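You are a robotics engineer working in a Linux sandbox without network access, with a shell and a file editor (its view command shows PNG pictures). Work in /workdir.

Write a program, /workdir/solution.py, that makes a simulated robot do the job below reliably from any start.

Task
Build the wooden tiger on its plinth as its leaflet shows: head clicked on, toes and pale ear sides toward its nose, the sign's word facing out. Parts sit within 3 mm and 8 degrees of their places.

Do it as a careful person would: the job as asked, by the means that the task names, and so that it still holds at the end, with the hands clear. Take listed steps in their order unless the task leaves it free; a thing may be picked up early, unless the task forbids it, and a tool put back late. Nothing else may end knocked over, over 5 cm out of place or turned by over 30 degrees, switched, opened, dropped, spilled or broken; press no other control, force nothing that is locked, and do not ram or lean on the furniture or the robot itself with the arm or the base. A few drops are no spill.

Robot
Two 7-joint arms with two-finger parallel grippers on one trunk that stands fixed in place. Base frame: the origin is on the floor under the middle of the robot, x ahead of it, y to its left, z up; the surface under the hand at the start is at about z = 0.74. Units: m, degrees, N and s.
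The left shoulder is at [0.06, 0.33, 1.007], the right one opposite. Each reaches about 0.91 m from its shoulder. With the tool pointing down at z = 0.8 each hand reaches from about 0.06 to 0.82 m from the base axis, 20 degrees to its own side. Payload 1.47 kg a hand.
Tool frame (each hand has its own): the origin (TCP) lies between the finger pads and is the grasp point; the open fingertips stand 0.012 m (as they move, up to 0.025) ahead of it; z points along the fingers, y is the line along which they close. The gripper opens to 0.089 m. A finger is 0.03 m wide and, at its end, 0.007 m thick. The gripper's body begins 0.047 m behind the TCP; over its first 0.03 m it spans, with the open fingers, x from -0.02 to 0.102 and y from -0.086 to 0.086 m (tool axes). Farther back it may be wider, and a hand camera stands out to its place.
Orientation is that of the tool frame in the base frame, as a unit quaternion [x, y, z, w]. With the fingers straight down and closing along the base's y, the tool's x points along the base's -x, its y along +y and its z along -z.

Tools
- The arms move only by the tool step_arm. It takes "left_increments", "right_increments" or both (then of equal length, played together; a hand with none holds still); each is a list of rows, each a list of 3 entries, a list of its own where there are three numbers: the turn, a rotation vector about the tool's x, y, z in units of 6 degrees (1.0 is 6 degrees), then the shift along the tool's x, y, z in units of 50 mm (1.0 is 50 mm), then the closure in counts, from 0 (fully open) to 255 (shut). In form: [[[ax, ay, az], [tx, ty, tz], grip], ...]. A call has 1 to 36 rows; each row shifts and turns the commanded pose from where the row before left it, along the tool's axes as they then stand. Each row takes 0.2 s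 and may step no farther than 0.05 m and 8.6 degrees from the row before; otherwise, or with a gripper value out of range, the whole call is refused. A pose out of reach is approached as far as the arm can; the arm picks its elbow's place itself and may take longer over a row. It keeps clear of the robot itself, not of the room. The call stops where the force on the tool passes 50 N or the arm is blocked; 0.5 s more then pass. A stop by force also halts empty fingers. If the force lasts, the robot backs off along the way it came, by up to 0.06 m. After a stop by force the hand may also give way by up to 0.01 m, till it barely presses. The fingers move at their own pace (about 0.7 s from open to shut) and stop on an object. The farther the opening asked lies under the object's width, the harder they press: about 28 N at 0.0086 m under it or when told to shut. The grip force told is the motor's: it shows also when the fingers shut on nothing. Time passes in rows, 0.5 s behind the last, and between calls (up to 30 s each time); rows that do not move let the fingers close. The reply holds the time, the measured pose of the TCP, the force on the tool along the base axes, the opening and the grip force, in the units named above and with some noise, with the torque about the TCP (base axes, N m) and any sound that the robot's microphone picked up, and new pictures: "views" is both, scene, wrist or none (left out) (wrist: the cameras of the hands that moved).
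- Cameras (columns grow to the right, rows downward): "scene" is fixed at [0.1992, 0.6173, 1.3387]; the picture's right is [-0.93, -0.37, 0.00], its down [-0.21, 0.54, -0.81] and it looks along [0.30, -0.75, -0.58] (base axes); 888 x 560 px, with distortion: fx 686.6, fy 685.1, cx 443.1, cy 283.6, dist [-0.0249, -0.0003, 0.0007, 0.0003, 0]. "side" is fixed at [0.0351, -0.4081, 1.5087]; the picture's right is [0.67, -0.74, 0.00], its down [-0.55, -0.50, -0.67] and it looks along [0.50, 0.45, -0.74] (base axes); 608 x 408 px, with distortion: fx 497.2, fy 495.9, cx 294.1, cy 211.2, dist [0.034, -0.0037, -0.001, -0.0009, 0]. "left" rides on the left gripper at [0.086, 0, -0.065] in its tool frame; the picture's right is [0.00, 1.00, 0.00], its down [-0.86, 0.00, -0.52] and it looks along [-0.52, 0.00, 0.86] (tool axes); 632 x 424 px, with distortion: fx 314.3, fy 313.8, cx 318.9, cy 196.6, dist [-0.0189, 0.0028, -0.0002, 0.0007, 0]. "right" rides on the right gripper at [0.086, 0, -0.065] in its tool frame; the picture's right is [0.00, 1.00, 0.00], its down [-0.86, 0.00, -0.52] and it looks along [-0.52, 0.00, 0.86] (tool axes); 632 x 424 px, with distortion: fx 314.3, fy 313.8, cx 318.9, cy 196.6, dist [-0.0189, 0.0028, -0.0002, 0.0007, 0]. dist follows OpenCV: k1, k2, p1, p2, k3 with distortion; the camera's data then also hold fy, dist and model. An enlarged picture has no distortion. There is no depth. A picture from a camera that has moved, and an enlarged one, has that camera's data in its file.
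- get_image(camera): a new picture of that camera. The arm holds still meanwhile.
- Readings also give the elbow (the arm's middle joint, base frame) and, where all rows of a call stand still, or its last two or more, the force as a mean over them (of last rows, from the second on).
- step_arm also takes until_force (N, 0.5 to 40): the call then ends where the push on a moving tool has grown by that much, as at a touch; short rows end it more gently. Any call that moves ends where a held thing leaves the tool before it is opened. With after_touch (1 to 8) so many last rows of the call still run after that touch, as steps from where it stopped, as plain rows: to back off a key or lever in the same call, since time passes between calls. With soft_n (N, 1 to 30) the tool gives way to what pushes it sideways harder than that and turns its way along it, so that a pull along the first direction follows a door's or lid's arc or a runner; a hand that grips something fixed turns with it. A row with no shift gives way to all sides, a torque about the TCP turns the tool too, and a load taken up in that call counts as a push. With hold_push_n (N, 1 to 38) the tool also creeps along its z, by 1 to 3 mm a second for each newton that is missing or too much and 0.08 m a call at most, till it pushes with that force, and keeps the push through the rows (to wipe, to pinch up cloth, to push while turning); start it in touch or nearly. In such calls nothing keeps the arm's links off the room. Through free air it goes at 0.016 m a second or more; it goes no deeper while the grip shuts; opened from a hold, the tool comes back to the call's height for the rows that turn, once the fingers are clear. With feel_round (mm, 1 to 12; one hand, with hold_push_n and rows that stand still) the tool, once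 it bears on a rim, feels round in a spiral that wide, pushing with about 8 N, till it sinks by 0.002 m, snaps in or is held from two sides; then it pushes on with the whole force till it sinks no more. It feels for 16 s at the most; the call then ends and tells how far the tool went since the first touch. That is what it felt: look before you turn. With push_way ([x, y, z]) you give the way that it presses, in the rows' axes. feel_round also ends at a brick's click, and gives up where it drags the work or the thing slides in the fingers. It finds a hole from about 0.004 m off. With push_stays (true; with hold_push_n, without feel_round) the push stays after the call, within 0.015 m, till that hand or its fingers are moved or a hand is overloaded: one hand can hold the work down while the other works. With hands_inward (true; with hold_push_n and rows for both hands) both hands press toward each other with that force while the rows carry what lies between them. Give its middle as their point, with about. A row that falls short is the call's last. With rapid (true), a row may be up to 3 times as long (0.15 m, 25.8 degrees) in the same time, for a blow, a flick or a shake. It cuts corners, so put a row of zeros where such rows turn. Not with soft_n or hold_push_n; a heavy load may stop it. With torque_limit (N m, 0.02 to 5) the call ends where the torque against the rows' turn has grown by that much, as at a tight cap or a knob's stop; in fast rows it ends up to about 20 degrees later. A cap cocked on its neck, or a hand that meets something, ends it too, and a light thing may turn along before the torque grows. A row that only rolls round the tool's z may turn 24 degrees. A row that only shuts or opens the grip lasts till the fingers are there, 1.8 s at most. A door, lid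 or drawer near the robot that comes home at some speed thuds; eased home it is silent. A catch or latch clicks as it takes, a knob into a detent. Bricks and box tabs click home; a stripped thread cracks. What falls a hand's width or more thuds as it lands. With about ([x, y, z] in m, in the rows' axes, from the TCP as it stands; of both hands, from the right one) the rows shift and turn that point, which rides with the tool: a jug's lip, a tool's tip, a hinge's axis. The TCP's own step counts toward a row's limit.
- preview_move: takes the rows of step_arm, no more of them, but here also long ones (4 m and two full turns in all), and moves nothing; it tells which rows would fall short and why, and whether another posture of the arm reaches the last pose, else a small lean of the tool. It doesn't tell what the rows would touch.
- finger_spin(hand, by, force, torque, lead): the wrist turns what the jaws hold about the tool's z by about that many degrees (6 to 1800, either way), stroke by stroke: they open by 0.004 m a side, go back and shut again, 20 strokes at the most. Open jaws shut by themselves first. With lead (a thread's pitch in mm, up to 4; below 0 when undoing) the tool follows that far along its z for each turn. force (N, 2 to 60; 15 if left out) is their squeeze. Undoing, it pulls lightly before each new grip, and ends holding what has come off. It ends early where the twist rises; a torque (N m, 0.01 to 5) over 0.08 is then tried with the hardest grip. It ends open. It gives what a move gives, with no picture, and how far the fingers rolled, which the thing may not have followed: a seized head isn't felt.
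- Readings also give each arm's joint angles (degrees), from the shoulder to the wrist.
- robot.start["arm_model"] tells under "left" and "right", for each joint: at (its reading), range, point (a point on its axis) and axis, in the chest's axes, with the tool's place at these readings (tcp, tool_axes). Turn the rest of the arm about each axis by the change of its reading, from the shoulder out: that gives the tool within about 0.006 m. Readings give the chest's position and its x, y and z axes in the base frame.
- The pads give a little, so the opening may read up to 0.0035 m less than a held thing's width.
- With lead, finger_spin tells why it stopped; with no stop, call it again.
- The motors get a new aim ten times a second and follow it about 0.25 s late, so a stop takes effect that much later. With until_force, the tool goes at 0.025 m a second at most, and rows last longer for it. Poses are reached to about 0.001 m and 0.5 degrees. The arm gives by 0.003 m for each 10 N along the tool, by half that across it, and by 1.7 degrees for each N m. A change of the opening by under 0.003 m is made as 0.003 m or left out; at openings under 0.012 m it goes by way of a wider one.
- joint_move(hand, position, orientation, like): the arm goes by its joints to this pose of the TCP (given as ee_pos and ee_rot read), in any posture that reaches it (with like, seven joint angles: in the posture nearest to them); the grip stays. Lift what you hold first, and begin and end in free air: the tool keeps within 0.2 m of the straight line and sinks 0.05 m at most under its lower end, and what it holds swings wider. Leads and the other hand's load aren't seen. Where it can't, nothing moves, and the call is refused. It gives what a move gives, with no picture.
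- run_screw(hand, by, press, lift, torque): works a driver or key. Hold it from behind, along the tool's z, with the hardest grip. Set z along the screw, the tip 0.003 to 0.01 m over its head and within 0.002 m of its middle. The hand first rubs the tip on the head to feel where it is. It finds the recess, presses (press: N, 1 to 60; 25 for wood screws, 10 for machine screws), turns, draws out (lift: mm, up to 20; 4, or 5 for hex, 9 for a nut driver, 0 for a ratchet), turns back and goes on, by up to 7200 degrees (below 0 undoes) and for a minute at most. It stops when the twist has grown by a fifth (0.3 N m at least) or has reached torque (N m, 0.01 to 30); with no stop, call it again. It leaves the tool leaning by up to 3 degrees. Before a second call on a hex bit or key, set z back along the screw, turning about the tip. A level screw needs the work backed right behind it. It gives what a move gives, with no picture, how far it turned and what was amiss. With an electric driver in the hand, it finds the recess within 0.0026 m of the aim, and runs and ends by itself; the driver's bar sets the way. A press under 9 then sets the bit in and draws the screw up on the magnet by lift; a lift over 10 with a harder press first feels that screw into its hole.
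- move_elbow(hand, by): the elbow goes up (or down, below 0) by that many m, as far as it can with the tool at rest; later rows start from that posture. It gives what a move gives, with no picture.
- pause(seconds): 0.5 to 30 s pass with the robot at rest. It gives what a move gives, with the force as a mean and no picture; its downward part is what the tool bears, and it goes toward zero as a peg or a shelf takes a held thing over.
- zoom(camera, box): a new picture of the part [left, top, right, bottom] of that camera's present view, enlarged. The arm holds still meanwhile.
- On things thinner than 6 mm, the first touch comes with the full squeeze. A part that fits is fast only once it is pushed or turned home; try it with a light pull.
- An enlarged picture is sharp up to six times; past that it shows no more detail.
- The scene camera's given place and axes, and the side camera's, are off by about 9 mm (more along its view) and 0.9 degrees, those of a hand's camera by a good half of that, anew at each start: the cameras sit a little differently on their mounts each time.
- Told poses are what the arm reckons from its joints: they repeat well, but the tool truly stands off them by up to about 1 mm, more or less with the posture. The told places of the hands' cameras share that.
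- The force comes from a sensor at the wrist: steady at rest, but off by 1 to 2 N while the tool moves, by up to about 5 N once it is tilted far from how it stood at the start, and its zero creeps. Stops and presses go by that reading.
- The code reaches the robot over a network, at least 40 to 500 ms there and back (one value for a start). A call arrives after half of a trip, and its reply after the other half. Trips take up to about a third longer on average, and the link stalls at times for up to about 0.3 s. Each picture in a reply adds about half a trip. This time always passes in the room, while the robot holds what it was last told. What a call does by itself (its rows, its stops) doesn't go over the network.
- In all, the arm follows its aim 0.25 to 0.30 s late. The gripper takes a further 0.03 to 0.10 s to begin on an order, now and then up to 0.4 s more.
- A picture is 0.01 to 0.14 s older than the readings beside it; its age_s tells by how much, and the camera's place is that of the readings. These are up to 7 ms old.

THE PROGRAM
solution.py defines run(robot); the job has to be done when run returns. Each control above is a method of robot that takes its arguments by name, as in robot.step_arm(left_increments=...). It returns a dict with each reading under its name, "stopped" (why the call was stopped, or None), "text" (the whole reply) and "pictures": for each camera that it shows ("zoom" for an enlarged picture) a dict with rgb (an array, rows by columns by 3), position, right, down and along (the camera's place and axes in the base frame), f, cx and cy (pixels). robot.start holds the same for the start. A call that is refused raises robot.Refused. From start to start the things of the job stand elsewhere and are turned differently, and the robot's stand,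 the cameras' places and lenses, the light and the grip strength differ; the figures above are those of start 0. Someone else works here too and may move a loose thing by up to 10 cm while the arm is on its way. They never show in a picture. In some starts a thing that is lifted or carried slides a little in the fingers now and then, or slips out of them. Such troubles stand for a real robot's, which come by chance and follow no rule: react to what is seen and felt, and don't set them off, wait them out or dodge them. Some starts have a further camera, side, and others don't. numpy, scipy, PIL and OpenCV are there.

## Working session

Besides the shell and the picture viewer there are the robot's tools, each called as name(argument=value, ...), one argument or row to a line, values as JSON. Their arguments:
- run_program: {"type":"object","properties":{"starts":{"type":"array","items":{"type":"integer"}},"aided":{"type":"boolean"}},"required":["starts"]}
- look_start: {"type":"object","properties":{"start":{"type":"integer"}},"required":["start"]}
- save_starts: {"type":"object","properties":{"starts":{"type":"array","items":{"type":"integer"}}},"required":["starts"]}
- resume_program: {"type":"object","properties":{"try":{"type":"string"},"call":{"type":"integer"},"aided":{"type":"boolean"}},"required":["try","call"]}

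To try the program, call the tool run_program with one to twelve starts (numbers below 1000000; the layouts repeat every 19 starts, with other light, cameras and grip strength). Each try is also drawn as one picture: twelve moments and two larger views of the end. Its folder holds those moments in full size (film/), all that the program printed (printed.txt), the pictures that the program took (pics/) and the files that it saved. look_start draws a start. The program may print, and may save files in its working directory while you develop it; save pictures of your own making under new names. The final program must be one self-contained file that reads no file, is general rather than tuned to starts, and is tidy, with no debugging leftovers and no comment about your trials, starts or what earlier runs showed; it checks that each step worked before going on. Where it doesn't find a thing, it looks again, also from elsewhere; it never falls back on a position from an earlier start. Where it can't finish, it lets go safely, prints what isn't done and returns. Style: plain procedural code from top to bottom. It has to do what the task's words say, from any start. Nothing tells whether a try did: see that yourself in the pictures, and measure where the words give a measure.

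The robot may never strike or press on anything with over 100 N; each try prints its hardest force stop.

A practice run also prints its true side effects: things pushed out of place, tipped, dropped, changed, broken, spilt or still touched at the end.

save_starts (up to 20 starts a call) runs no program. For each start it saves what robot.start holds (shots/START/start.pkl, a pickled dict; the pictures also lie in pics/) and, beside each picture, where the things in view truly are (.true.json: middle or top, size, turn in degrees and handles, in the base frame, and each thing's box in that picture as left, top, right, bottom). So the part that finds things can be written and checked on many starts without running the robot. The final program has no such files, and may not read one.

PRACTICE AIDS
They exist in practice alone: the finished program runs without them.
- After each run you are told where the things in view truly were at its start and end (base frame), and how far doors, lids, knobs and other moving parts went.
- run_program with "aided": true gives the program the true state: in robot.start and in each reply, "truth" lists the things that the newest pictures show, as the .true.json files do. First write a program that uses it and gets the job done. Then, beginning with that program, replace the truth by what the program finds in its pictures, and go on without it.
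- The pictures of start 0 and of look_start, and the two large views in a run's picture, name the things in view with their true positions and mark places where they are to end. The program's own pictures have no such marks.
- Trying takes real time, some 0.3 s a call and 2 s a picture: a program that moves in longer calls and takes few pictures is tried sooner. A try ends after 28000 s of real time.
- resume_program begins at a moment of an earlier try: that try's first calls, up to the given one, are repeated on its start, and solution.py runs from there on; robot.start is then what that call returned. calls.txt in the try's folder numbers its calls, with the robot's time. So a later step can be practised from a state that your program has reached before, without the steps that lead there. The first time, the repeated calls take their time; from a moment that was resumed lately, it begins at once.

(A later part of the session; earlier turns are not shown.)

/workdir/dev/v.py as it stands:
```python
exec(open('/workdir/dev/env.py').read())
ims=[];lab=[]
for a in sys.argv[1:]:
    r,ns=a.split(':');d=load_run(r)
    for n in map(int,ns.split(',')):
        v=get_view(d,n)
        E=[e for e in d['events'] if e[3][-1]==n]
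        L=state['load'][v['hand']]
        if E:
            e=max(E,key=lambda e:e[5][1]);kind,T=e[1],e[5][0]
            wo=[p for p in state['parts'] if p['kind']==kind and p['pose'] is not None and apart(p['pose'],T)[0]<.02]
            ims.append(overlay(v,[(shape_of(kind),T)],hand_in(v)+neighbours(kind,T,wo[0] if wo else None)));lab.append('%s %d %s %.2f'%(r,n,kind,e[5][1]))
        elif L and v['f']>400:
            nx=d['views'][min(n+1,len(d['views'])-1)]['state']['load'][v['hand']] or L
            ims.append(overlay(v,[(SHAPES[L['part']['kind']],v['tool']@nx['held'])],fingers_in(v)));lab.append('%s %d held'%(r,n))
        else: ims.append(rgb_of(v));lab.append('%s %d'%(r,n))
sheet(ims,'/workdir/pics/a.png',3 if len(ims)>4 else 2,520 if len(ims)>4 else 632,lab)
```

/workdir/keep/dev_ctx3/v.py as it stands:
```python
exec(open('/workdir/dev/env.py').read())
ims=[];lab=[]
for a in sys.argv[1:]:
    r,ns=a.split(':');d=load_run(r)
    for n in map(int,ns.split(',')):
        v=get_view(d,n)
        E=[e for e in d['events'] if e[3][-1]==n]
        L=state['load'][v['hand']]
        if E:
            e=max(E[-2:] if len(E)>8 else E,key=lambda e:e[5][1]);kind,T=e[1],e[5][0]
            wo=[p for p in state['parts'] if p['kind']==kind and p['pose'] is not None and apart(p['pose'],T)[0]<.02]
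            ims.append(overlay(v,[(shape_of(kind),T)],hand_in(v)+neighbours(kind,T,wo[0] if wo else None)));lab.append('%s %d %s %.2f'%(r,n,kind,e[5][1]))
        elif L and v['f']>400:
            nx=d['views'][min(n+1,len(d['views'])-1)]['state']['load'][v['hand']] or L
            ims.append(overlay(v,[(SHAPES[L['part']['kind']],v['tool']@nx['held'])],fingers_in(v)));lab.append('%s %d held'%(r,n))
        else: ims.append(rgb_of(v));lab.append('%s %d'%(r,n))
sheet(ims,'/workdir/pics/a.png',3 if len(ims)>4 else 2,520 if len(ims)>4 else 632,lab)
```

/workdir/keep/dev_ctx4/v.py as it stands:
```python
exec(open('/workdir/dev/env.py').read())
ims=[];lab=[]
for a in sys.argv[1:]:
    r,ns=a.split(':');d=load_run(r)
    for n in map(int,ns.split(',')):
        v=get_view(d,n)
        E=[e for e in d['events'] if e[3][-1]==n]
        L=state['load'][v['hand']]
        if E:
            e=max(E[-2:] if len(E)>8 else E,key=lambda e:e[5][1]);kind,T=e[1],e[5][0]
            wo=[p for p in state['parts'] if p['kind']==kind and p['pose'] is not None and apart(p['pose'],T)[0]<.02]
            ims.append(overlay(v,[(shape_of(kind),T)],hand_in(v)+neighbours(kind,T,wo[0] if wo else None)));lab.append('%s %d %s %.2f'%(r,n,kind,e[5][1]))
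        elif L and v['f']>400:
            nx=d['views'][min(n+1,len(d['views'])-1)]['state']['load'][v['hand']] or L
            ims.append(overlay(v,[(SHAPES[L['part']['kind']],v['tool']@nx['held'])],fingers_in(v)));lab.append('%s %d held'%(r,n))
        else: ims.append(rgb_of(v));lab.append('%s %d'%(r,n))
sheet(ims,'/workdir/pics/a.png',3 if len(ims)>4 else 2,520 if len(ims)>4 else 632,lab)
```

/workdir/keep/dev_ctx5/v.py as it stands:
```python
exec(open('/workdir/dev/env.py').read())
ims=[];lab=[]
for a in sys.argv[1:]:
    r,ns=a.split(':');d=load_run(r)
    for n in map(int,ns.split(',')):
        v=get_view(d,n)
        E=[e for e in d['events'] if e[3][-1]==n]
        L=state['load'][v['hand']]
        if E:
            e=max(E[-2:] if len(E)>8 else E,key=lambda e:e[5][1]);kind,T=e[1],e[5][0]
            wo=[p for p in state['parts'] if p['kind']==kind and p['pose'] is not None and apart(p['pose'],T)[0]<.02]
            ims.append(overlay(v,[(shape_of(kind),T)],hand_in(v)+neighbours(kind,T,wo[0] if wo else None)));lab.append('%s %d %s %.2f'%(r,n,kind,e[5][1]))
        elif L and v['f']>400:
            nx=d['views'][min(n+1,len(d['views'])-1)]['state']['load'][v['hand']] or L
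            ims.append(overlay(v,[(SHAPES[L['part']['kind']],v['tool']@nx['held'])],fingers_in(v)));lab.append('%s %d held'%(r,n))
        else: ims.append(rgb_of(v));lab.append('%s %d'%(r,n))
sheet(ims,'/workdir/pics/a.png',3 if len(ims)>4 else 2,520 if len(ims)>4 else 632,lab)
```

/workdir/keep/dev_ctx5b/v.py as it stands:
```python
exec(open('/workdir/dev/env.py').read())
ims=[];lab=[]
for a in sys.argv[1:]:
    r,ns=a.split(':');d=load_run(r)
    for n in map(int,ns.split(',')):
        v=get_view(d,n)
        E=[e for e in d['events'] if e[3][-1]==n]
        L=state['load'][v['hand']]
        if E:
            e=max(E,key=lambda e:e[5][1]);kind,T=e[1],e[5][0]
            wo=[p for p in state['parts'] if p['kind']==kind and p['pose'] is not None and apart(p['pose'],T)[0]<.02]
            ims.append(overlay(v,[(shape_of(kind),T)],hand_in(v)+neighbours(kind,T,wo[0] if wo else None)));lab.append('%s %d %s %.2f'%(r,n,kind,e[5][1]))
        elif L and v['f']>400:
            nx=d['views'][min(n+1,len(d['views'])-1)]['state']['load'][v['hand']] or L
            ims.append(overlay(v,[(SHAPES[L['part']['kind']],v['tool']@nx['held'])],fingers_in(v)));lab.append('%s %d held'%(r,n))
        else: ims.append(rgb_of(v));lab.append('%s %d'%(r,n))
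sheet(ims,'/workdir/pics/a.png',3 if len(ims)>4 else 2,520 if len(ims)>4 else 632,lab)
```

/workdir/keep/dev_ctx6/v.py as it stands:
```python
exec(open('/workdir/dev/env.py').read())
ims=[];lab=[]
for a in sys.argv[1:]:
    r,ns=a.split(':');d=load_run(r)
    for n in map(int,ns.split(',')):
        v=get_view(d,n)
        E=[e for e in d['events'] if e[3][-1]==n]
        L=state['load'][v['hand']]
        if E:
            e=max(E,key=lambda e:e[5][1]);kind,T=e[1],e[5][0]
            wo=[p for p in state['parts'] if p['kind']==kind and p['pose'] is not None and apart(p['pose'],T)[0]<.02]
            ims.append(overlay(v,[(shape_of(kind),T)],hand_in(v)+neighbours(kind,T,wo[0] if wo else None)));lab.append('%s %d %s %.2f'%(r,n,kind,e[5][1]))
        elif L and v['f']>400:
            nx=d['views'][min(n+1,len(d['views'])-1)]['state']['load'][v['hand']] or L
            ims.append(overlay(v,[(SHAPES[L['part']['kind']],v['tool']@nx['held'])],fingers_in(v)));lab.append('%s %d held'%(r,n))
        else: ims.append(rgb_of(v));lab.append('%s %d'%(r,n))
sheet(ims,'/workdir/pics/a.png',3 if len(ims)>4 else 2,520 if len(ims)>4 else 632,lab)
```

```bash
cd /workdir; cp -r dev keep/dev_ctx7; cat dev/p8_build.py
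```

```text
# ---------------------------------------------------------------- handling

def look_in_hand(hand, reach):
    """Measure how the held part sits in the fingers, where it may have slid or swung.

    Tells whether it is as the picture shows, as far as other parts let it be seen.
    """
    load = state["load"][hand]
    kind, T = load["part"]["kind"], tool(hand) @ load["held"]
    view = snap(hand, np.r_[outline_of(kind, T), outline_of(kind, shifted(T, -reach * Z))])
    others, down = fingers_in(view) + neighbours(kind, T), -view["tool"][2, :3] * (1, 0, 1)
    if support(view, SHAPES[kind], T, others)[1] < 0.3 * support(view, SHAPES[kind], T, fingers_in(view))[1]:
        return True
    stiffness, pads = prior((0.003, 0.0005, 0.003), (1.5, 5, 4)), (fingertip(load["width"]) - 0.006) * Z

    def fitted(start, within=0.001):
        held = fit(SHAPES[kind], [(view, view["tool"], others)], start, stiffness, within)
        return held, *support(view, SHAPES[kind], view["tool"] @ held, others)
    stayed = fitted(load["held"])
    moved = first_good(fitted(nudged(load["held"], np.r_[drop * down, np.radians(angle) * Y], pads), reach)
                       for angle in (0, -15, 15, -35, 35) for drop in (0, 0.008))
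    held, share, _ = moved if moved[1] > stayed[1] + 0.03 else stayed
    if kind == "sign":
        held, share, _ = fitted(inverse(view["tool"]) @ by_its_word(view, view["tool"] @ held, others))
    if share < (0.42 if kind == "ruff" else 0.55):
        return False
    load["held"] = held
    return True


def take(hand, part, grasp, way, others=()):
    """Close the fingers on a part, coming at it against the direction way and steering by pictures."""
    kind, views = part["kind"], []
    set_fingers(hand, grasp["opening"])
    outside = shifted(part["pose"] @ grasp["tool"], way * STAND_OFF)
    travel(hand, outside)
    try:
        for reach, least in ((0.006, 0.5 if kind in ("ear", "sign") else GOOD_FIT), (0.002, 0.45)):
            views.append(snap(hand, outline_of(kind, part["pose"])))
            part["pose"] = measure(part, views, reach, least, sink=0.004 if others else 0.0015, others=others)
            G = part["pose"] @ grasp["tool"]
            G = shifted(G, max(0, 0.0015 - clearance(finger_shape(grasp["width"]), G, np.zeros((0, 3)))) * Z)
            if len(views) == 1:
                outside = shifted(G, way * STAND_OFF)
                slide(hand, shifted(G, way * 0.045))
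            if apart(tool(hand), G)[0] > 0.0008:
                slide(hand, G, 0.005, touch=True, until_force=7)
            if apart(tool(hand), G)[0] > 0.003:
                raise Mishap(f"the fingers met something on their way to the {kind}")
        held = inverse(tool(hand)) @ part["pose"]
        gap = set_fingers(hand, 0)
        if not -0.0055 < gap - grasp["width"] < 0.003:
            raise Mishap(f"the fingers did not close on the {kind} as they should")
    except Mishap:
        grasp["cost"] += 1
        set_fingers(hand, grasp["opening"])
        slide(hand, outside, 0.02)
        raise
    held = shifted(held, -(held @ grasp["tool"])[1, 3] * Y)
    state["load"][hand] = {"part": part, "held": held, "width": gap, "opening": grasp["opening"], "misses": 0}
    part["pose"] = None


def let_go(hand, way):
    """Open the fingers and back off along a direction."""
    load, state["load"][hand] = state["load"][hand], None
    set_fingers(hand, load["opening"])
    slide(hand, shifted(tool(hand), way * STAND_OFF), 0.02)


def measure_left(hand, part, reach, **options):
    """Note the pose of a part that a hand has let go of, from where the hand is if the part shows from there."""
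    kind, T = part["kind"], part["pose"]
    hidden = shown(planned_view(hand, tool(hand)), kind, T, neighbours(kind, T, part)) < 0.3
    view = hidden and look_at(kind, T, part) or snap(hand, outline_of(kind, T))
    part["pose"] = measure(part, [view], reach, **options)


def lower_and_let_go(hand):
    """Leave the held part on whatever lies under it."""
    slide(hand, shifted(tool(hand), (state["table"] - tool(hand)[2, 3]) * Z), 0.005, touch=True, until_force=4)
    let_go(hand, Z)


def present_grasp(hand):
    load = state["load"][hand]
    return {"tool": inverse(load["held"]), "width": load["width"], "opening": load["opening"], "clean": True}


def set_aside(hand):
    """Put the held part down on a free piece of the table."""
    load = state["load"][hand]
    part = load["part"]
    T = plan_setting_down(hand, present_grasp(hand), part["kind"])
    if T is None:
        raise Mishap(f"there is no free place for the {part['kind']}")
    park(other(hand))
    carry(hand, shifted(T, 0.04 * Z) @ inverse(load["held"]))
    if look_in_hand(hand, 0.005):
        slide(hand, shifted(T, 0.025 * Z) @ inverse(load["held"]), 0.01)
    slide(hand, shifted(T, -0.01 * Z) @ inverse(load["held"]), 0.0015, touch=True, until_force=4)
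    part["pose"] = T
    let_go(hand, Z)
    measure_left(hand, part, 0.006)


def pass_over(giver, goal):
    """Pass the held part to the other hand, in a grasp that suits its goal. Tells whether there was a way to."""
    taker, load = other(giver), state["load"][giver]
    part = load["part"]
    for _ in range(3):
        plan = plan_passing(part["kind"], [(0, (giver, present_grasp(giver)))], goal)
        if plan is None:
            return False
        *_, grasp, T = plan
        planned = load["held"]
        park(taker)
        carry(giver, T @ inverse(planned))
        if not look_in_hand(giver, 0.005):
            return False
        if passing_cost(part["kind"], present_grasp(giver), grasp) < np.inf and apart(planned, load["held"])[1] < 10:
            break
    part["pose"] = tool(giver) @ load["held"]
    try:
        take(taker, part, grasp, -(part["pose"] @ grasp["tool"])[:3, 2],
             [(body, tool(giver)) for body in PALM + finger_shape(load["width"])])
    finally:
        part["pose"] = None
    let_go(giver, -tool(giver)[:3, 2])
    return True


# ---------------------------------------------------------------- building

# Where to tap for a hole that is not quite at its measured place, in two rounds: close round it, then farther out.
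TAPS = (ring(0.0008, 0)[[0, 12, 4, 16, 8, 20]], ring(0.0015, 0)[1::2])


def goal_of(step):
    _, host, place, _ = STEPS[step]
    return part_called(host)["pose"] @ pose(np.array(place) / 1000)


def built(step):
    return next((part for part in state["parts"] if part["step"] == step), None)


def in_place(step, T):
    """Whether a part is in its place, allowing for the error of a single look. An unclicked head stands proud."""
    middle = bounds(STEPS[step][0]).mean(0)
    off = apply(T, middle) - apply(goal_of(step), middle)
    angle = lean(T[:3, 2]) if step == RUFF else apart(T, goal_of(step))[1]
    return np.linalg.norm(off[:2]) < 0.0045 and abs(off[2]) < 0.003 and angle < 7


def suits(hand, step):
    """Whether a hand can put its part in place as it holds it now."""
    grasp, goal = present_grasp(hand), goal_of(step)
    return slant(grasp, goal) < 52 and station(STEPS[step][0], goal, spare=0.005)(hand, grasp) < np.inf


def sighting_place(hand, G, host):
    """A tool pose near G from which the held part hides little of the part that is to take it."""
    kind, points = host["kind"], thinned(obstacles())
    others, near = neighbours(kind, host["pose"], host), posture(hand, G)
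    options = []
    for shift in grid((-0.12, -0.08, -0.04, 0, 0.04), (-0.12, -0.06, 0, 0.06, 0.12), (0.01, 0.04, 0.07)):
        stance = shifted(G, about(Z, heading(G[:3, 0])) @ shift)
        seen = shown(planned_view(hand, stance), kind, host["pose"], others)
        options.append((2 * np.linalg.norm(shift) - np.sqrt(seen), stance))

    def further(stance):
        angles = posture(hand, stance, near)
        return np.inf if angles is None else 60 * max(0, 0.02 - swing_clearance(hand, angles, angles, points))
    return next((stance for _, stance in cheapest(options, further)), G)


def settle(hand, T):
    """Move the held part to a pose, and on till its foot stands truly there."""
    held = state["load"][hand]["held"]
    for _ in range(4):
        slide(hand, T @ inverse(held), 0.003)
        if np.linalg.norm(((tool(hand) @ held) - T)[:2, 3]) < 0.00025:
            break


def press(hand, force):
    """Push straight down up to a force, which the arm meets with about a millimetre of give for each newton."""
    return slide(hand, shifted(tool(hand), -(0.001 * force + 0.002) * Z), 0.001, touch=True, until_force=force)


def correct_depth(hand, excess):
    """Note that the held part hangs lower than it seemed to. Pictures err along the camera's line of sight."""
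    load = state["load"][hand]
    T = tool(hand) @ load["held"]
    sight = sight_line(planned_view(hand, tool(hand)), T[:3, 3])
    way = np.r_[sight[:2] / max(sight[2], np.linalg.norm(sight[:2])), 1]
    load["held"] = inverse(tool(hand)) @ shifted(T, -excess * way)


def push_home(hand, step, taps):
    """Lower the held part into its place, tapping round for it where it lands on the rim. Tells whether it went in."""
    goal, load, depth = goal_of(step), state["load"][hand], STEPS[step][3] / 1000
    inside = depth - (0.0017 if step == HEAD else 0.0035)

    def height():
        return (tool(hand) @ load["held"] - goal)[2, 3]

    def tap(offset, top):
        aim = goal @ pose(offset)
        settle(hand, shifted(aim, (top + 0.002) * Z))
        slide(hand, shifted(aim, -0.003 * Z) @ inverse(load["held"]), 0.0007, touch=True, until_force=4)
    tap(0 * Z, depth)
    if depth + 0.0018 < height() < depth + 0.009:
        correct_depth(hand, height() - depth - 0.0007)
        tap(0 * Z, height())
    for offset in taps:
        if height() > inside:
            tap(offset, max(height(), depth))
    if step != HEAD and 0.001 < height() < inside:
        press(hand, 8)
    return height() < (inside if step == HEAD else 0.003)


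def click_head(hand, force):
    """Press the head on with the shut fingertips, since it would slide in a grip. Tells whether it clicked."""
    head = part_called("head")
    across = head["pose"][:3, :3] @ X * np.sign(tool(hand)[:3, 0] @ head["pose"][:3, 0])
    top = apply(head["pose"], (0, 0, bounds("head")[1, 2] + fingertip(0)))
    G = pose(top, downward(heading(across)))
    travel(hand, shifted(G, 0.05 * Z))
    set_fingers(hand, 0)
    slide(hand, shifted(G, 0.006 * Z), 0.01)
    slide(hand, shifted(G, -0.006 * Z), 0.001, touch=True, until_force=4)
    replies = [press(hand, force), slide(hand, shifted(G, 0.06 * Z), 0.01)]
    set_fingers(hand, OPEN)
    return any("snap" in str(reply.get("heard")) for reply in replies)


def mount(hand, step):
    """Put the held part in its place, and see that it sits there."""
    kind, host_kind, _, depth = STEPS[step]
    load, host, views = state["load"][hand], part_called(host_kind), []
    part = load["part"]

    def over(height):
        return shifted(goal_of(step), (depth / 1000 + height) * Z) @ inverse(load["held"])
    park(other(hand))
    carry(hand, sighting_place(hand, over(0.02), host))
    for reach in (0.006, 0.003):
        if not look_in_hand(hand, reach) or not suits(hand, step):
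            load["misses"] += 1
            return
        views.insert(0, snap(hand, outline_of(host_kind, host["pose"])))
        set_pose(host, measure(host, views, reach, 0.5, tilt=0.5))
        if len(views) == 1:
            travel(hand, over(0.012))
    if not push_home(hand, step, TAPS[load["misses"] % 2]):
        load["misses"] += 1
        slide(hand, over(0.02), 0.005)
        return
    if step == HEAD:
        press(hand, 11)
    part["pose"], clicked = goal_of(step), False
    let_go(hand, Z)
    for force in (26, 38) if step == HEAD else ():
        if not clicked:
            measure_left(hand, part, 0.008, sink=0.008)
            clicked = click_head(hand, force)
            part["pose"] = goal_of(step)
    measure_left(hand, part, 0.004, sink=0.003)
    if not clicked and not in_place(step, part["pose"]):
        raise Mishap(f"the {kind} does not sit in its place")
    part["step"] = step
    set_pose(part, part["pose"])


def loose():
    return [part for part in located() if part["step"] is None and part["kind"] not in BASES]


def litter():
    """The loose parts that have fallen onto the plinth, the topmost first."""
    plinth, found = part_called("plinth")["pose"], []
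    for part in loose() if plinth is not None else ():
        local = apply(inverse(plinth) @ part["pose"], SKINS[part["kind"]])
        if (np.abs(local[:, :2]) < bounds("plinth")[1, :2]).all(1).any():
            found.append(part)
    return sorted(found, key=lambda part: -middle_of(part["kind"], part["pose"])[2])


def blocked(step):
    """Whether a fallen part lies where a step's part has to go."""
    return any(clearance(SHAPES[STEPS[step][0]], shifted(goal_of(step), lift * Z), outline) < 0.004
               for outline in [apply(part["pose"], SKINS[part["kind"]]) for part in litter()] for lift in (0, 0.03))


def fetch(step):
    """Pick up the part for a step, but first whatever has fallen onto the plinth."""
    kind = None if step is None else STEPS[step][0]
    for parts in [[part] for part in litter()] + [[part for part in loose() if part["kind"] == kind]]:
        plans = [(plan, part) for part in parts
                 if (plan := plan_transfer(part, goal_of(step) if part["kind"] == kind else None))]
        if plans:
            (_, hand, grasp), part = min(plans, key=lambda pair: pair[0][0])
            park(other(hand))
            take(hand, part, grasp, Z)
            slide(hand, shifted(tool(hand), 0.02 * Z), 0.01)
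            return
    raise Mishap(f"there is no way to take up the {kind or 'fallen part'}")


def holder():
    return next((hand for hand in HANDS if state["load"][hand]), None)


def advance(step):
    """Do the next thing that a step needs, or with no step, clear the plinth."""
    hand = holder()
    load = state["load"].get(hand)
    if load is None:
        fetch(step)
    elif step is None or load["part"]["kind"] != STEPS[step][0] or load["misses"] > 3 or blocked(step):
        set_aside(hand)
    elif suits(hand, step):
        mount(hand, step)
    elif not (look_in_hand(hand, 0.005) and pass_over(hand, goal_of(step))):
        set_aside(hand)


def confirm(part):
    """Look whether a part is still where it was and faces the same way. Forget its place if it has gone."""
    kind = part["kind"]
    view = None if part["pose"] is None else look_at(kind, part["pose"], part)
    if view is not None:
        near = measure(part, [view], 0.005, 0, sink=0.002)
        T, share, _ = best_twin(kind, near, view, part, 1.15)
        if share < GOOD_FIT or part["step"] is not None and not sits(part["step"], T):
            part["step"] = None
        set_pose(part, T if share >= GOOD_FIT else None)


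def sits(step, T):
    """Whether a part is on the tiger, as far as a look from afar can tell."""
    distance, angle = apart(T, built(step)["pose"], bounds(STEPS[step][0]).mean(0))
    return distance < 0.007 and (step == RUFF or angle < 9)


def inspect():
    """Look over the tiger, but for the parts that later ones hold down."""
    for step in reversed(range(len(STEPS))):
        if built(step) and not (step in LEGS and built(BODY) or step in (BODY, RUFF) and built(HEAD)):
            confirm(built(step))


def adopt():
    """Count the loose parts that are found sitting in their places as put on."""
    for step, (kind, host, *_) in enumerate(STEPS):
        if not built(step) and not missing(["plinth"]) and (host == "plinth" or part_called(host)["step"] is not None):
            for part in located():
                if part["kind"] == kind and part["step"] is None and in_place(step, part["pose"]):
                    part["step"] = step
                    set_pose(part, part["pose"])


def find_base(base, volumes):
    """Find the plinth or the stand. If it shows nowhere, it is still in its place, under something that fell."""
    last = base["pose"]
    confirm(base)
    find_standing([[base["kind"]]], volumes)
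    if base["pose"] is None:
        set_pose(base, last)


def take_stock():
    """Find out where every part is, and look again from elsewhere for those that are missing."""
    for hand in 2 * HANDS:
        if tool(hand)[2, 3] < 0.99:
            slide(hand, raised(tool(hand), 1.0), touch=True)
    for variant in range(3):
        views = survey(variant)
        state["calibrated"] = state["calibrated"] or set_up_cameras(views)
        if not state["calibrated"]:
            continue
        map_clutter(views)
        volumes = colour_volumes(views)
        for kind in BASES:
            find_base(part_called(kind), volumes)
        if variant == 0:
            for part in loose():
                confirm(part)
            inspect()
        find_in_stand()
        if "background" in state and missing():
            find_fallen(views, volumes)
        find_standing(SEARCH_ORDER, volumes)
        map_clutter(views)
        if "background" not in state:
            state["background"] = strange_volume(views)
        if not missing():
            break
    adopt()


def next_step():
    """The first step that is still to do and has its part at hand, or None. The head and all under it come first."""
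    for step, (kind, *_) in enumerate(STEPS):
        if not built(step):
            unused = [part for part in state["parts"] if part["kind"] == kind and part["step"] is None]
            if len(unused) > len(missing([kind])) and not missing(["plinth"]):
                return step
            if step <= HEAD:
                break
    return None


def begin(robot):
    start = robot.start
    state.clear()
    state.update(
        robot=robot, readings=dict(start), table=0.74, clutter=np.zeros((0, 3)), calibrated=False, mishaps=0,
        chest=pose(start["chest position"], np.transpose(start["chest axes"])),
        arm={hand: {key: np.array(value, float) for key, value in start["arm_model"][hand].items()} for hand in HANDS},
        camera=dict.fromkeys(HANDS, CAMERA), offset=dict.fromkeys(HANDS, np.eye(4)), opening=dict.fromkeys(HANDS, OPEN),
        counts=dict.fromkeys(HANDS, 0), load=dict.fromkeys(HANDS),
        parts=[{"kind": kind, "pose": None, "step": None} for kind in BASES + tuple(step[0] for step in STEPS)])
    state["lens"] = {hand: make_view(hand, start["pictures"][hand]) for hand in HANDS}


def finish():
    """Put down what the hands still hold, take them clear and say what is not done."""
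    for hand, action in itertools.product(HANDS, (set_aside, lower_and_let_go, park)):
        try:
            if state["load"][hand] or action is park:
                action(hand)
        except Mishap as what:
            print(f"At the end, {what}.")
    undone = [STEPS[step][0] for step in range(len(STEPS)) if not built(step)]
    print(f"Not put on: {', '.join(undone)}." if undone else "The tiger is built.")


def run(robot):
    begin(robot)
    unsure = True
    for _ in range(120):
        try:
            if unsure:
                take_stock()
                unsure = False
            if next_step() is None and not litter() and not holder():
                break
            advance(next_step())
            if next_step() is None and not holder():
                inspect()
                unsure = bool(missing())
        except Mishap as what:
            print(f"Taking stock, since {what}.")
            unsure, state["mishaps"] = True, state["mishaps"] + 1
            if state["mishaps"] > 12:
                break
    finish()
```

```bash
cd /workdir; grep -v "^\S* \S*     [lr] " runs/024_start121/log.txt | grep -v confirm | cut -c1-170 | sed -n 30,140p
```

```text
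[73 138s]   plan front leg 0.0 cpu 1
[73 138s] take left front leg (6 -0 64) slant 1 cost 0.0
[76 143s]   measure front leg [31] (-0.0 -0.1 0.3)(-0.5 0.3 0.1) 0.97 833 
[79 147s]   measure front leg [31, 32] (-0.1 -0.2 0.3)(0.0 0.0 -0.0) 0.91 722 
[81 150s]   gap 21.1 of 21.6
[83 154s]   low way (0 0 0 9 16 16 16 16 16) off (-0.4 0.5 -0.7)(0.0 0.0 0.0)
[87 159s]   in hand [33] (-0.0 0.1 0.3)(0.1 0.3 -0.1) 0.78
[88 159s]   measure plinth [34] (-0.0 -0.5 0.2)(0.1 0.3 0.0) 0.83 1420 
[92 164s]   in hand [35] (-0.0 0.0 0.0)(0.0 -0.1 0.0) 0.76
[93 164s]   measure plinth [36, 34] (0.3 -0.1 0.1)(0.0 0.1 -0.1) 0.90 1422 
[93 164s] push front leg home (366.1 -120.0 819.0)
[101 177s]   pushed front leg (-0.4 0.4 -0.0)(0.0 0.2 -0.0)
[104 180s]   measure front leg [37] (-0.9 0.7 -0.2)(0.1 0.0 -0.1) 0.97 653 
[104 180s] MOUNTED 1 front leg (0.7 1.0 -0.2)(0.0 -0.1 -0.1)
[104 180s]   plan hind leg 0.0 cpu 2
[104 180s]   plan hind leg 0.1 cpu 1
[104 180s] take left hind leg (6 -0 61) slant 0 cost 0.0
[107 190s]   measure hind leg [38] (-0.0 -0.5 -0.1)(-0.0 -0.0 -0.0) 0.95 986 
[110 194s]   measure hind leg [38, 39] (0.2 0.2 0.8)(-0.1 0.2 0.1) 0.91 958 
[112 196s]   gap 27.5 of 28.0
[114 200s]   low way (0 0 9 15 15 15 15) off (1.5 -0.4 0.6)(0.0 0.0 0.0)
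[118 204s]   in hand [40] (-0.3 0.1 0.2)(0.1 0.3 0.3) 0.92
[119 204s]   measure plinth [41] (-0.9 0.6 -0.4)(-0.2 -0.5 0.4) 0.84 1373 
[123 208s]   in hand [42] (-0.0 0.0 0.1)(0.0 0.1 -0.0) 0.92
[124 208s]   measure plinth [43, 41] (-0.0 -0.2 -0.0)(0.0 -0.2 -0.0) 0.82 1372 
[124 208s] push hind leg home (339.2 -21.4 814.4)
[128 216s]   pushed hind leg (0.1 0.1 0.9)(0.2 -0.1 -0.2)
[131 219s]   measure hind leg [44] (0.2 -0.2 0.6)(0.2 0.1 -0.4) 0.95 900 
[131 219s] MOUNTED 2 hind leg (-0.2 -0.3 0.6)(0.1 -0.2 -0.4)
[131 219s]   plan hind leg 0.1 cpu 1
[131 219s] take left hind leg (6 0 61) slant 0 cost 0.0
[134 224s]   measure hind leg [45] (0.0 -0.3 0.2)(-0.4 0.1 -0.0) 0.97 1143 
[137 228s]   measure hind leg [45, 46] (0.0 -0.5 1.2)(0.2 -0.0 0.1) 0.94 1045 
[139 231s]   gap 27.5 of 28.0
[141 236s]   low way (0 0 0 0 0 0 0 14 14 24 47 68 76) off (0.6 0.6 -1.0)(0.2 0.0 0.0)
[145 240s]   in hand [47] (-1.1 0.1 1.1)(-0.1 0.6 0.4) 0.90
[146 240s]   measure plinth [48] (-0.2 -0.4 -0.8)(-0.2 0.0 -0.0) 0.93 1634 
[150 245s]   in hand [49] (-0.0 -0.0 0.1)(-0.0 0.1 -0.1) 0.90
[151 245s]   measure plinth [50, 48] (0.1 0.1 0.7)(0.3 -0.1 -0.1) 0.90 1632 
[151 245s] push hind leg home (373.5 -24.1 815.1)
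[155 253s]   pushed hind leg (0.0 -0.0 0.9)(0.0 0.3 0.2)
[158 255s]   measure hind leg [51] (0.4 -0.3 0.6)(0.2 0.2 -0.1) 0.96 1036 
[158 255s] MOUNTED 3 hind leg (-0.2 -0.4 0.6)(0.2 -0.1 -0.1)
[158 255s]   plan body 0.4 cpu 1
[158 255s] take left body (-0 0 44) slant 0 cost 0.0
[161 260s]   measure body [52] (-0.1 -0.4 0.4)(-0.3 -0.2 0.0) 0.93 1049 
[164 264s]   measure body [52, 53] (0.0 -0.2 0.3)(-0.0 -0.0 -0.0) 0.90 1022 
[166 267s]   gap 56.1 of 56.0
[168 273s]   low way (0 0 0 0 0 0 0 0 0 0 5 15 15 19 22 22 20 15 15 17) off (-1.5 0.9 0.5)(0.0 0.0 0.0)
[171 276s]   in hand [54] (0.3 0.2 -0.3)(0.0 -0.2 -0.1) 0.89
[172 276s]   measure plinth [55] (1.5 0.0 -0.2)(-0.1 0.1 0.0) 0.89 1627 
[176 282s]   in hand [56] (-0.1 -0.1 0.0)(0.0 -0.0 0.1) 0.88
[177 282s]   measure plinth [57, 55] (-0.5 -0.5 0.6)(-0.3 0.1 -0.2) 0.88 1641 
[177 282s] push body home (353.1 -70.1 855.5)
[211 327s]   pushed body (1.0 1.2 0.6)(-0.1 0.2 0.0)
[214 330s]   measure body [58] (1.1 0.9 0.2)(0.3 0.1 -0.0) 0.90 1048 
[214 330s] MOUNTED 4 body (1.0 -1.1 0.2)(0.1 -0.3 -0.0)
[214 330s]   plan ruff 0.8 cpu 1
[214 330s] take left ruff (-0 0 26) slant 0 cost 0.4
[218 337s]   measure ruff [59] (2.9 1.6 0.9)(0.2 -0.3 -1.6) 0.95 643 
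[221 341s]   measure ruff [59, 60] (-0.2 -0.1 -0.4)(0.0 -0.2 -0.1) 0.94 720 
[223 345s]   gap 47.6 of 48.8
[225 349s]   low way (0 19 43 67 89 110 131 145 145 145 145) off (-0.4 0.6 -0.0)(-0.1 0.1 -0.0)
[228 354s]   in hand [61] (-0.4 0.2 -0.4)(0.0 0.4 -0.4) 0.67
[229 354s]   measure body [62] (0.1 -0.3 -0.1)(0.0 -0.0 -0.1) 0.89 905 
[232 357s]   in hand [63] (0.1 0.0 -0.1)(0.0 -0.1 -0.1) 0.72
[233 357s]   measure body [64, 62] (-0.0 -0.0 0.1)(-0.0 0.1 0.1) 0.89 905 
[233 357s] push ruff home (350.8 -118.0 890.1)
[236 370s]   pushed ruff (1.0 -0.5 1.0)(-0.2 0.1 0.2)
[239 372s]   measure ruff [65] (0.3 -0.3 1.7)(-0.1 0.1 -0.5) 0.97 601 
[239 372s] MOUNTED 5 ruff (-0.2 -0.3 1.7)(0.1 0.1 -0.5)
[239 372s]   plan head 0.0 cpu 0
[241 377s] take right head (-0 0 38) slant 0 cost 0.0
[245 382s]   measure head [66] (-1.0 -1.5 -0.8)(-0.3 0.1 0.2) 1.00 766 
[248 387s]   measure head [66, 67] (-0.1 0.1 0.1)(0.0 0.2 -0.0) 0.97 859 
[249 389s]   gap 56.4 of 56.0
[251 396s]   low way (0 -11 -11 -11 -11 -11 -11 -11 -11 -11 -11 -7 8 25 39 46 46 48 50 51) off (1.2 -0.3 -0.3)(0.0 0.0 0.0)
[253 400s]   in hand [68] (0.2 0.4 0.4)(-0.3 0.2 0.7) 0.93
[254 400s]   measure body [69] (-1.4 -1.2 -1.6)(-0.0 0.1 -0.0) 0.89 1051 
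[258 404s]   in hand [70] (0.1 -0.0 -0.1)(0.3 0.0 0.2) 0.88
[259 404s]   measure body [71, 69] (0.1 0.0 -0.1)(-0.0 0.2 0.0) 0.89 1051 
[259 404s] push head home (349.7 -118.4 914.9)
[264 412s]   pushed head (-0.0 0.0 9.3)(-0.1 0.4 0.2)
[268 418s]   measure head [72] (-0.2 0.3 4.8)(-0.0 0.0 0.0) 0.99 791 
[276 433s]   measure head [73] (0.2 0.9 -0.1)(0.1 -0.1 0.1) 0.98 753 
[276 433s] MOUNTED 6 head (1.0 -0.1 -0.1)(-0.1 -0.1 0.1)
[276 433s]   plan ear 0.2 cpu 0
[276 433s]   plan ear 0.2 cpu 0
[276 433s] take right ear (0 0 44) slant 1 cost 0.2
[279 439s]   measure ear [74] (-0.5 0.6 0.7)(0.0 -0.1 0.1) 0.99 250 
[282 443s]   measure ear [74, 75] (0.2 0.0 0.5)(0.0 -0.1 -0.2) 0.57 265 x19
[284 446s]   gap 8.2 of 7.8
[286 450s]   low way (0 8 7 23 41 61 85 109 134 151 154) off (-0.9 -0.9 -1.2)(0.0 -0.1 0.1)
[290 456s]   in hand [76] (1.6 -0.5 -2.8)(-1.8 -18.7 -0.8) 0.95
[291 456s]   measure head [77] (0.4 -0.5 -0.5)(0.0 0.0 -0.0) 1.00 667 
[295 460s]   in hand [78] (1.2 -0.2 -1.5)(-0.0 -0.4 0.1) 0.86
[296 460s]   in hand [79] (0.1 -0.0 -0.1)(-0.0 -0.1 0.1) 0.91
[296 460s] PASS right
[296 460s]   passed False
[296 460s] SET ASIDE right
[297 464s]   low way (0 -0 -1 -1) off (0.5 -0.4 -1.2)(0.1 0.7 -0.1)
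[299 471s]   in hand [80] (-0.9 0.1 1.0)(1.3 0.1 0.5) 0.89
[304 479s]   measure ear [81] (0.4 13.6 -0.6)(0.0 -0.0 -0.5) 0.56 185 x19
[304 479s] PRINT Taking stock, since the ear is not where it was.
[344 568s] identify ear [97] 5 (533 -163 763) yaw -80 0.25 153 rival ear 0.22 229 rejected
[351 582s] search (521 12 747) r 35 [98, 99] True ['ear 0.87', 'ear 0.76'] [('ear', '(521 13 746)', '(-0.06 0.96 0.26)')]
[351 582s]   plan ear 0.2 cpu 0
[351 582s]   plan ear 5.8 cpu 1
[353 590s] take right ear (0 0 44) slant 1 cost 0.2
[357 597s]   measure ear [100] (-1.4 -1.1 0.4)(0.0 -0.1 0.3) 0.68 247 x19
[360 602s]   measure ear [100, 101] (-0.4 -0.3 -0.9)(-0.8 -0.3 -0.1) 0.81 244 x19
```

```bash
cd /workdir; export OMP_NUM_THREADS=1 OPENBLAS_NUM_THREADS=1; grep -v "^\S* \S*     [lr] " runs/024_start121/log.txt | grep -v confirm | cut -c1-170 | sed -n 140,215p; python dev/v.py 024_start121:76,80,81,109,111,127
```

```text
[360 602s]   measure ear [100, 101] (-0.4 -0.3 -0.9)(-0.8 -0.3 -0.1) 0.81 244 x19
[361 604s]   gap 8.2 of 7.8
[363 608s]   low way (0 7 24 44 64 86 111 135 160 167) off (0.0 -1.0 0.6)(0.0 0.0 0.0)
[367 614s]   in hand [102] (1.5 -0.7 -2.7)(-1.5 -18.4 -1.0) 0.94
[368 614s]   measure head [103] (-0.0 -0.2 -0.6)(-0.1 0.1 0.0) 1.00 664 
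[372 618s]   in hand [104] (-3.8 0.1 1.2)(-0.1 -13.9 1.2) 0.87
[373 618s]   measure head [105, 103] (-0.1 0.1 -0.2)(0.1 0.2 -0.0) 0.99 664 
[373 618s] push ear home (347.3 -112.7 952.5)
[402 653s]   pushed ear (0.9 -0.2 11.8)(0.0 0.1 0.2)
[406 657s]   in hand [106] (2.9 -0.1 -2.2)(-0.0 -0.9 -0.9) 0.94
[407 657s]   in hand [107] (0.2 -0.1 -0.2)(0.0 -0.1 0.1) 0.93
[407 657s] PASS right
[407 657s]   passed False
[407 657s] SET ASIDE right
[408 662s]   low way (0 0 0 0 0 0 0 0 0 0) off (-0.2 0.5 -0.1)(0.1 -0.0 -0.1)
[408 662s] REFUSED joint_move {'hand': 'right', 'position': [0.6283328247463853, -0.28522896749898036, 0.8157092321505104], 'like': [16.09416517672785, 35.43573187467547,
[411 670s]   in hand [108] (0.0 -0.0 -0.0)(1.1 -0.2 0.8) 0.89
[416 678s]   measure ear [109] (-0.1 9.4 -0.0)(0.1 1.6 -6.5) 0.63 205 x19
[416 678s]   plan ear 0.2 cpu 0
[416 678s]   plan ear 5.8 cpu 1
[416 678s] take right ear (0 0 39) slant 2 cost 0.0
[419 686s]   measure ear [110] (-0.8 6.4 -0.4)(-1.5 0.2 -1.7) 0.54 284 x19
[422 690s]   measure ear [110, 111] (0.5 -3.0 -0.9)(-0.2 -2.6 1.6) 0.40 314 x19
[424 694s] PRINT Taking stock, since the ear is not where it was.
[459 754s]   plan ear 0.3 cpu 0
[459 754s]   plan ear 5.5 cpu 1
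[459 754s] take right ear (0 0 44) slant 3 cost 0.2
[462 760s]   measure ear [127] (2.2 -1.4 -0.1)(-1.2 0.6 -1.3) 0.79 279 x19
[465 764s]   measure ear [127, 128] (0.2 -3.9 -0.6)(-0.2 -2.0 -0.2) 0.45 313 x19
[467 768s] PRINT Taking stock, since the ear is not where it was.
[504 832s] identify ear [144] 5 (527 -114 761) yaw 100 0.09 159 rival ear 0.07 241 rejected
[505 832s] identify ear [145] 5 (536 -163 761) yaw 100 0.08 149 rival ear 0.07 228 rejected
[509 843s] search (630 -292 747) r 37 [146, 147] True ['ear 0.87', 'ear 0.91'] [('ear', '(629 -293 748)', '(-0.02 0.97 0.25)')]
[509 843s]   plan ear 6.5 cpu 1
[509 843s]   plan ear 5.5 cpu 1
[510 853s] take left ear (0 16 43) slant 30 cost 1.5
[514 858s]   measure ear [148] (0.5 -4.4 0.4)(1.8 0.5 1.9) 0.88 277 
[517 862s]   measure ear [148, 149] (-0.0 4.7 3.6)(0.0 0.8 -0.3) 0.93 304 
[519 864s]   gap 8.2 of 7.8
[521 871s]   low way (0 0 0 0 0 0 0 3 15 20 20 11 30 53 75 93 97 106 121 138 159) off (1.0 -0.5 1.6)(0.1 0.1 -0.0)
[523 873s]   in hand [150] (1.6 0.5 -1.7)(0.4 -0.1 0.5) 0.94
[524 873s]   measure head [151] (1.2 1.6 2.1)(0.2 -0.0 0.0) 0.96 660 
[528 877s]   in hand [152] (0.5 0.2 -0.5)(-0.2 -0.0 -0.4) 0.96
[529 877s]   measure head [153, 151] (-0.2 -0.0 0.4)(0.1 -0.2 -0.1) 0.96 661 
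[529 877s] push ear home (321.8 -109.8 955.0)
[535 889s]   pushed ear (-0.7 -0.7 1.9)(0.2 0.0 -0.1)
[538 891s]   measure ear [154] (-0.3 0.1 0.1)(0.0 0.0 0.1) 0.97 242 
[538 891s] MOUNTED 7 ear (0.1 0.3 0.1)(0.0 -0.0 0.1)
[538 891s]   plan ear 9.6 cpu 4
[540 900s] take right ear (0 24 1) slant 3 cost 3.0
[544 905s]   measure ear [155] (0.5 -0.6 -1.1)(0.7 -0.8 0.2) 0.95 287 
[547 910s]   measure ear [155, 156] (0.0 0.1 0.5)(0.9 -0.2 0.2) 0.63 330 x19
[549 913s]   gap 6.1 of 6.0
[551 914s]   in hand [157] (0.7 -0.0 -0.3)(-1.0 -1.5 -0.6) 0.87
[551 914s] PASS right
[552 922s]   low way (0 22 1 -20 -25 -25 -24 -25 -25 -25 -25 -25 -25 -24 -25 -25 -25 -25 -25 -25 -25) off (0.8 0.5 1.6)(-0.2 -0.2 -0.0)
[555 925s]   in hand [158] (0.6 -0.0 -0.9)(0.1 0.5 0.4) 0.91
[555 925s] take left ear (0 -5 47) slant 44 cost 0.4
[558 929s]   measure ear [159] (1.1 0.1 1.1)(2.9 0.1 0.1) 0.95 285 
[561 933s]   measure ear [159, 160] (0.2 1.2 0.5)(-0.3 0.1 -0.1) 0.96 314 
[563 935s]   gap 8.2 of 7.8
[565 938s]   passed True
[568 946s]   low way (0 0 0 0 0 0 0 3 21 44 67 89 108 123) off (1.8 -0.6 0.1)(0.1 -0.0 0.1)
[571 950s]   in hand [161] (-0.4 0.2 1.1)(0.7 1.6 0.6) 0.91
[572 950s]   measure head [162] (-0.8 0.3 0.1)(0.1 0.1 0.3) 0.94 540 
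[576 954s]   in hand [163] (-0.1 0.1 0.1)(-0.0 -0.7 -1.1) 0.89
[577 954s]   measure head [164, 162] (-0.1 0.0 -0.0)(0.0 0.1 0.1) 0.94 540 
[577 954s] push ear home (373.5 -113.6 962.2)
[582 964s]   pushed ear (0.8 -0.0 -0.4)(0.2 0.1 0.5)
[585 967s]   measure ear [165] (1.1 0.0 1.0)(0.1 -0.1 0.0) 0.97 237 
[585 967s] MOUNTED 8 ear (0.1 -1.1 1.0)(-0.1 -0.2 0.0)
[585 967s]   plan tail 19.2 cpu 11
[587 981s] take right tail (24 22 87) slant 1 cost 3.5
[591 988s]   measure tail [166] (-1.4 0.9 0.8)(-0.2 1.0 0.1) 0.98 415 
[594 992s]   measure tail [166, 167] (-0.1 -0.1 -0.6)(0.3 1.3 0.1) 0.77 442 x19
[596 996s]   gap 12.2 of 12.0
```

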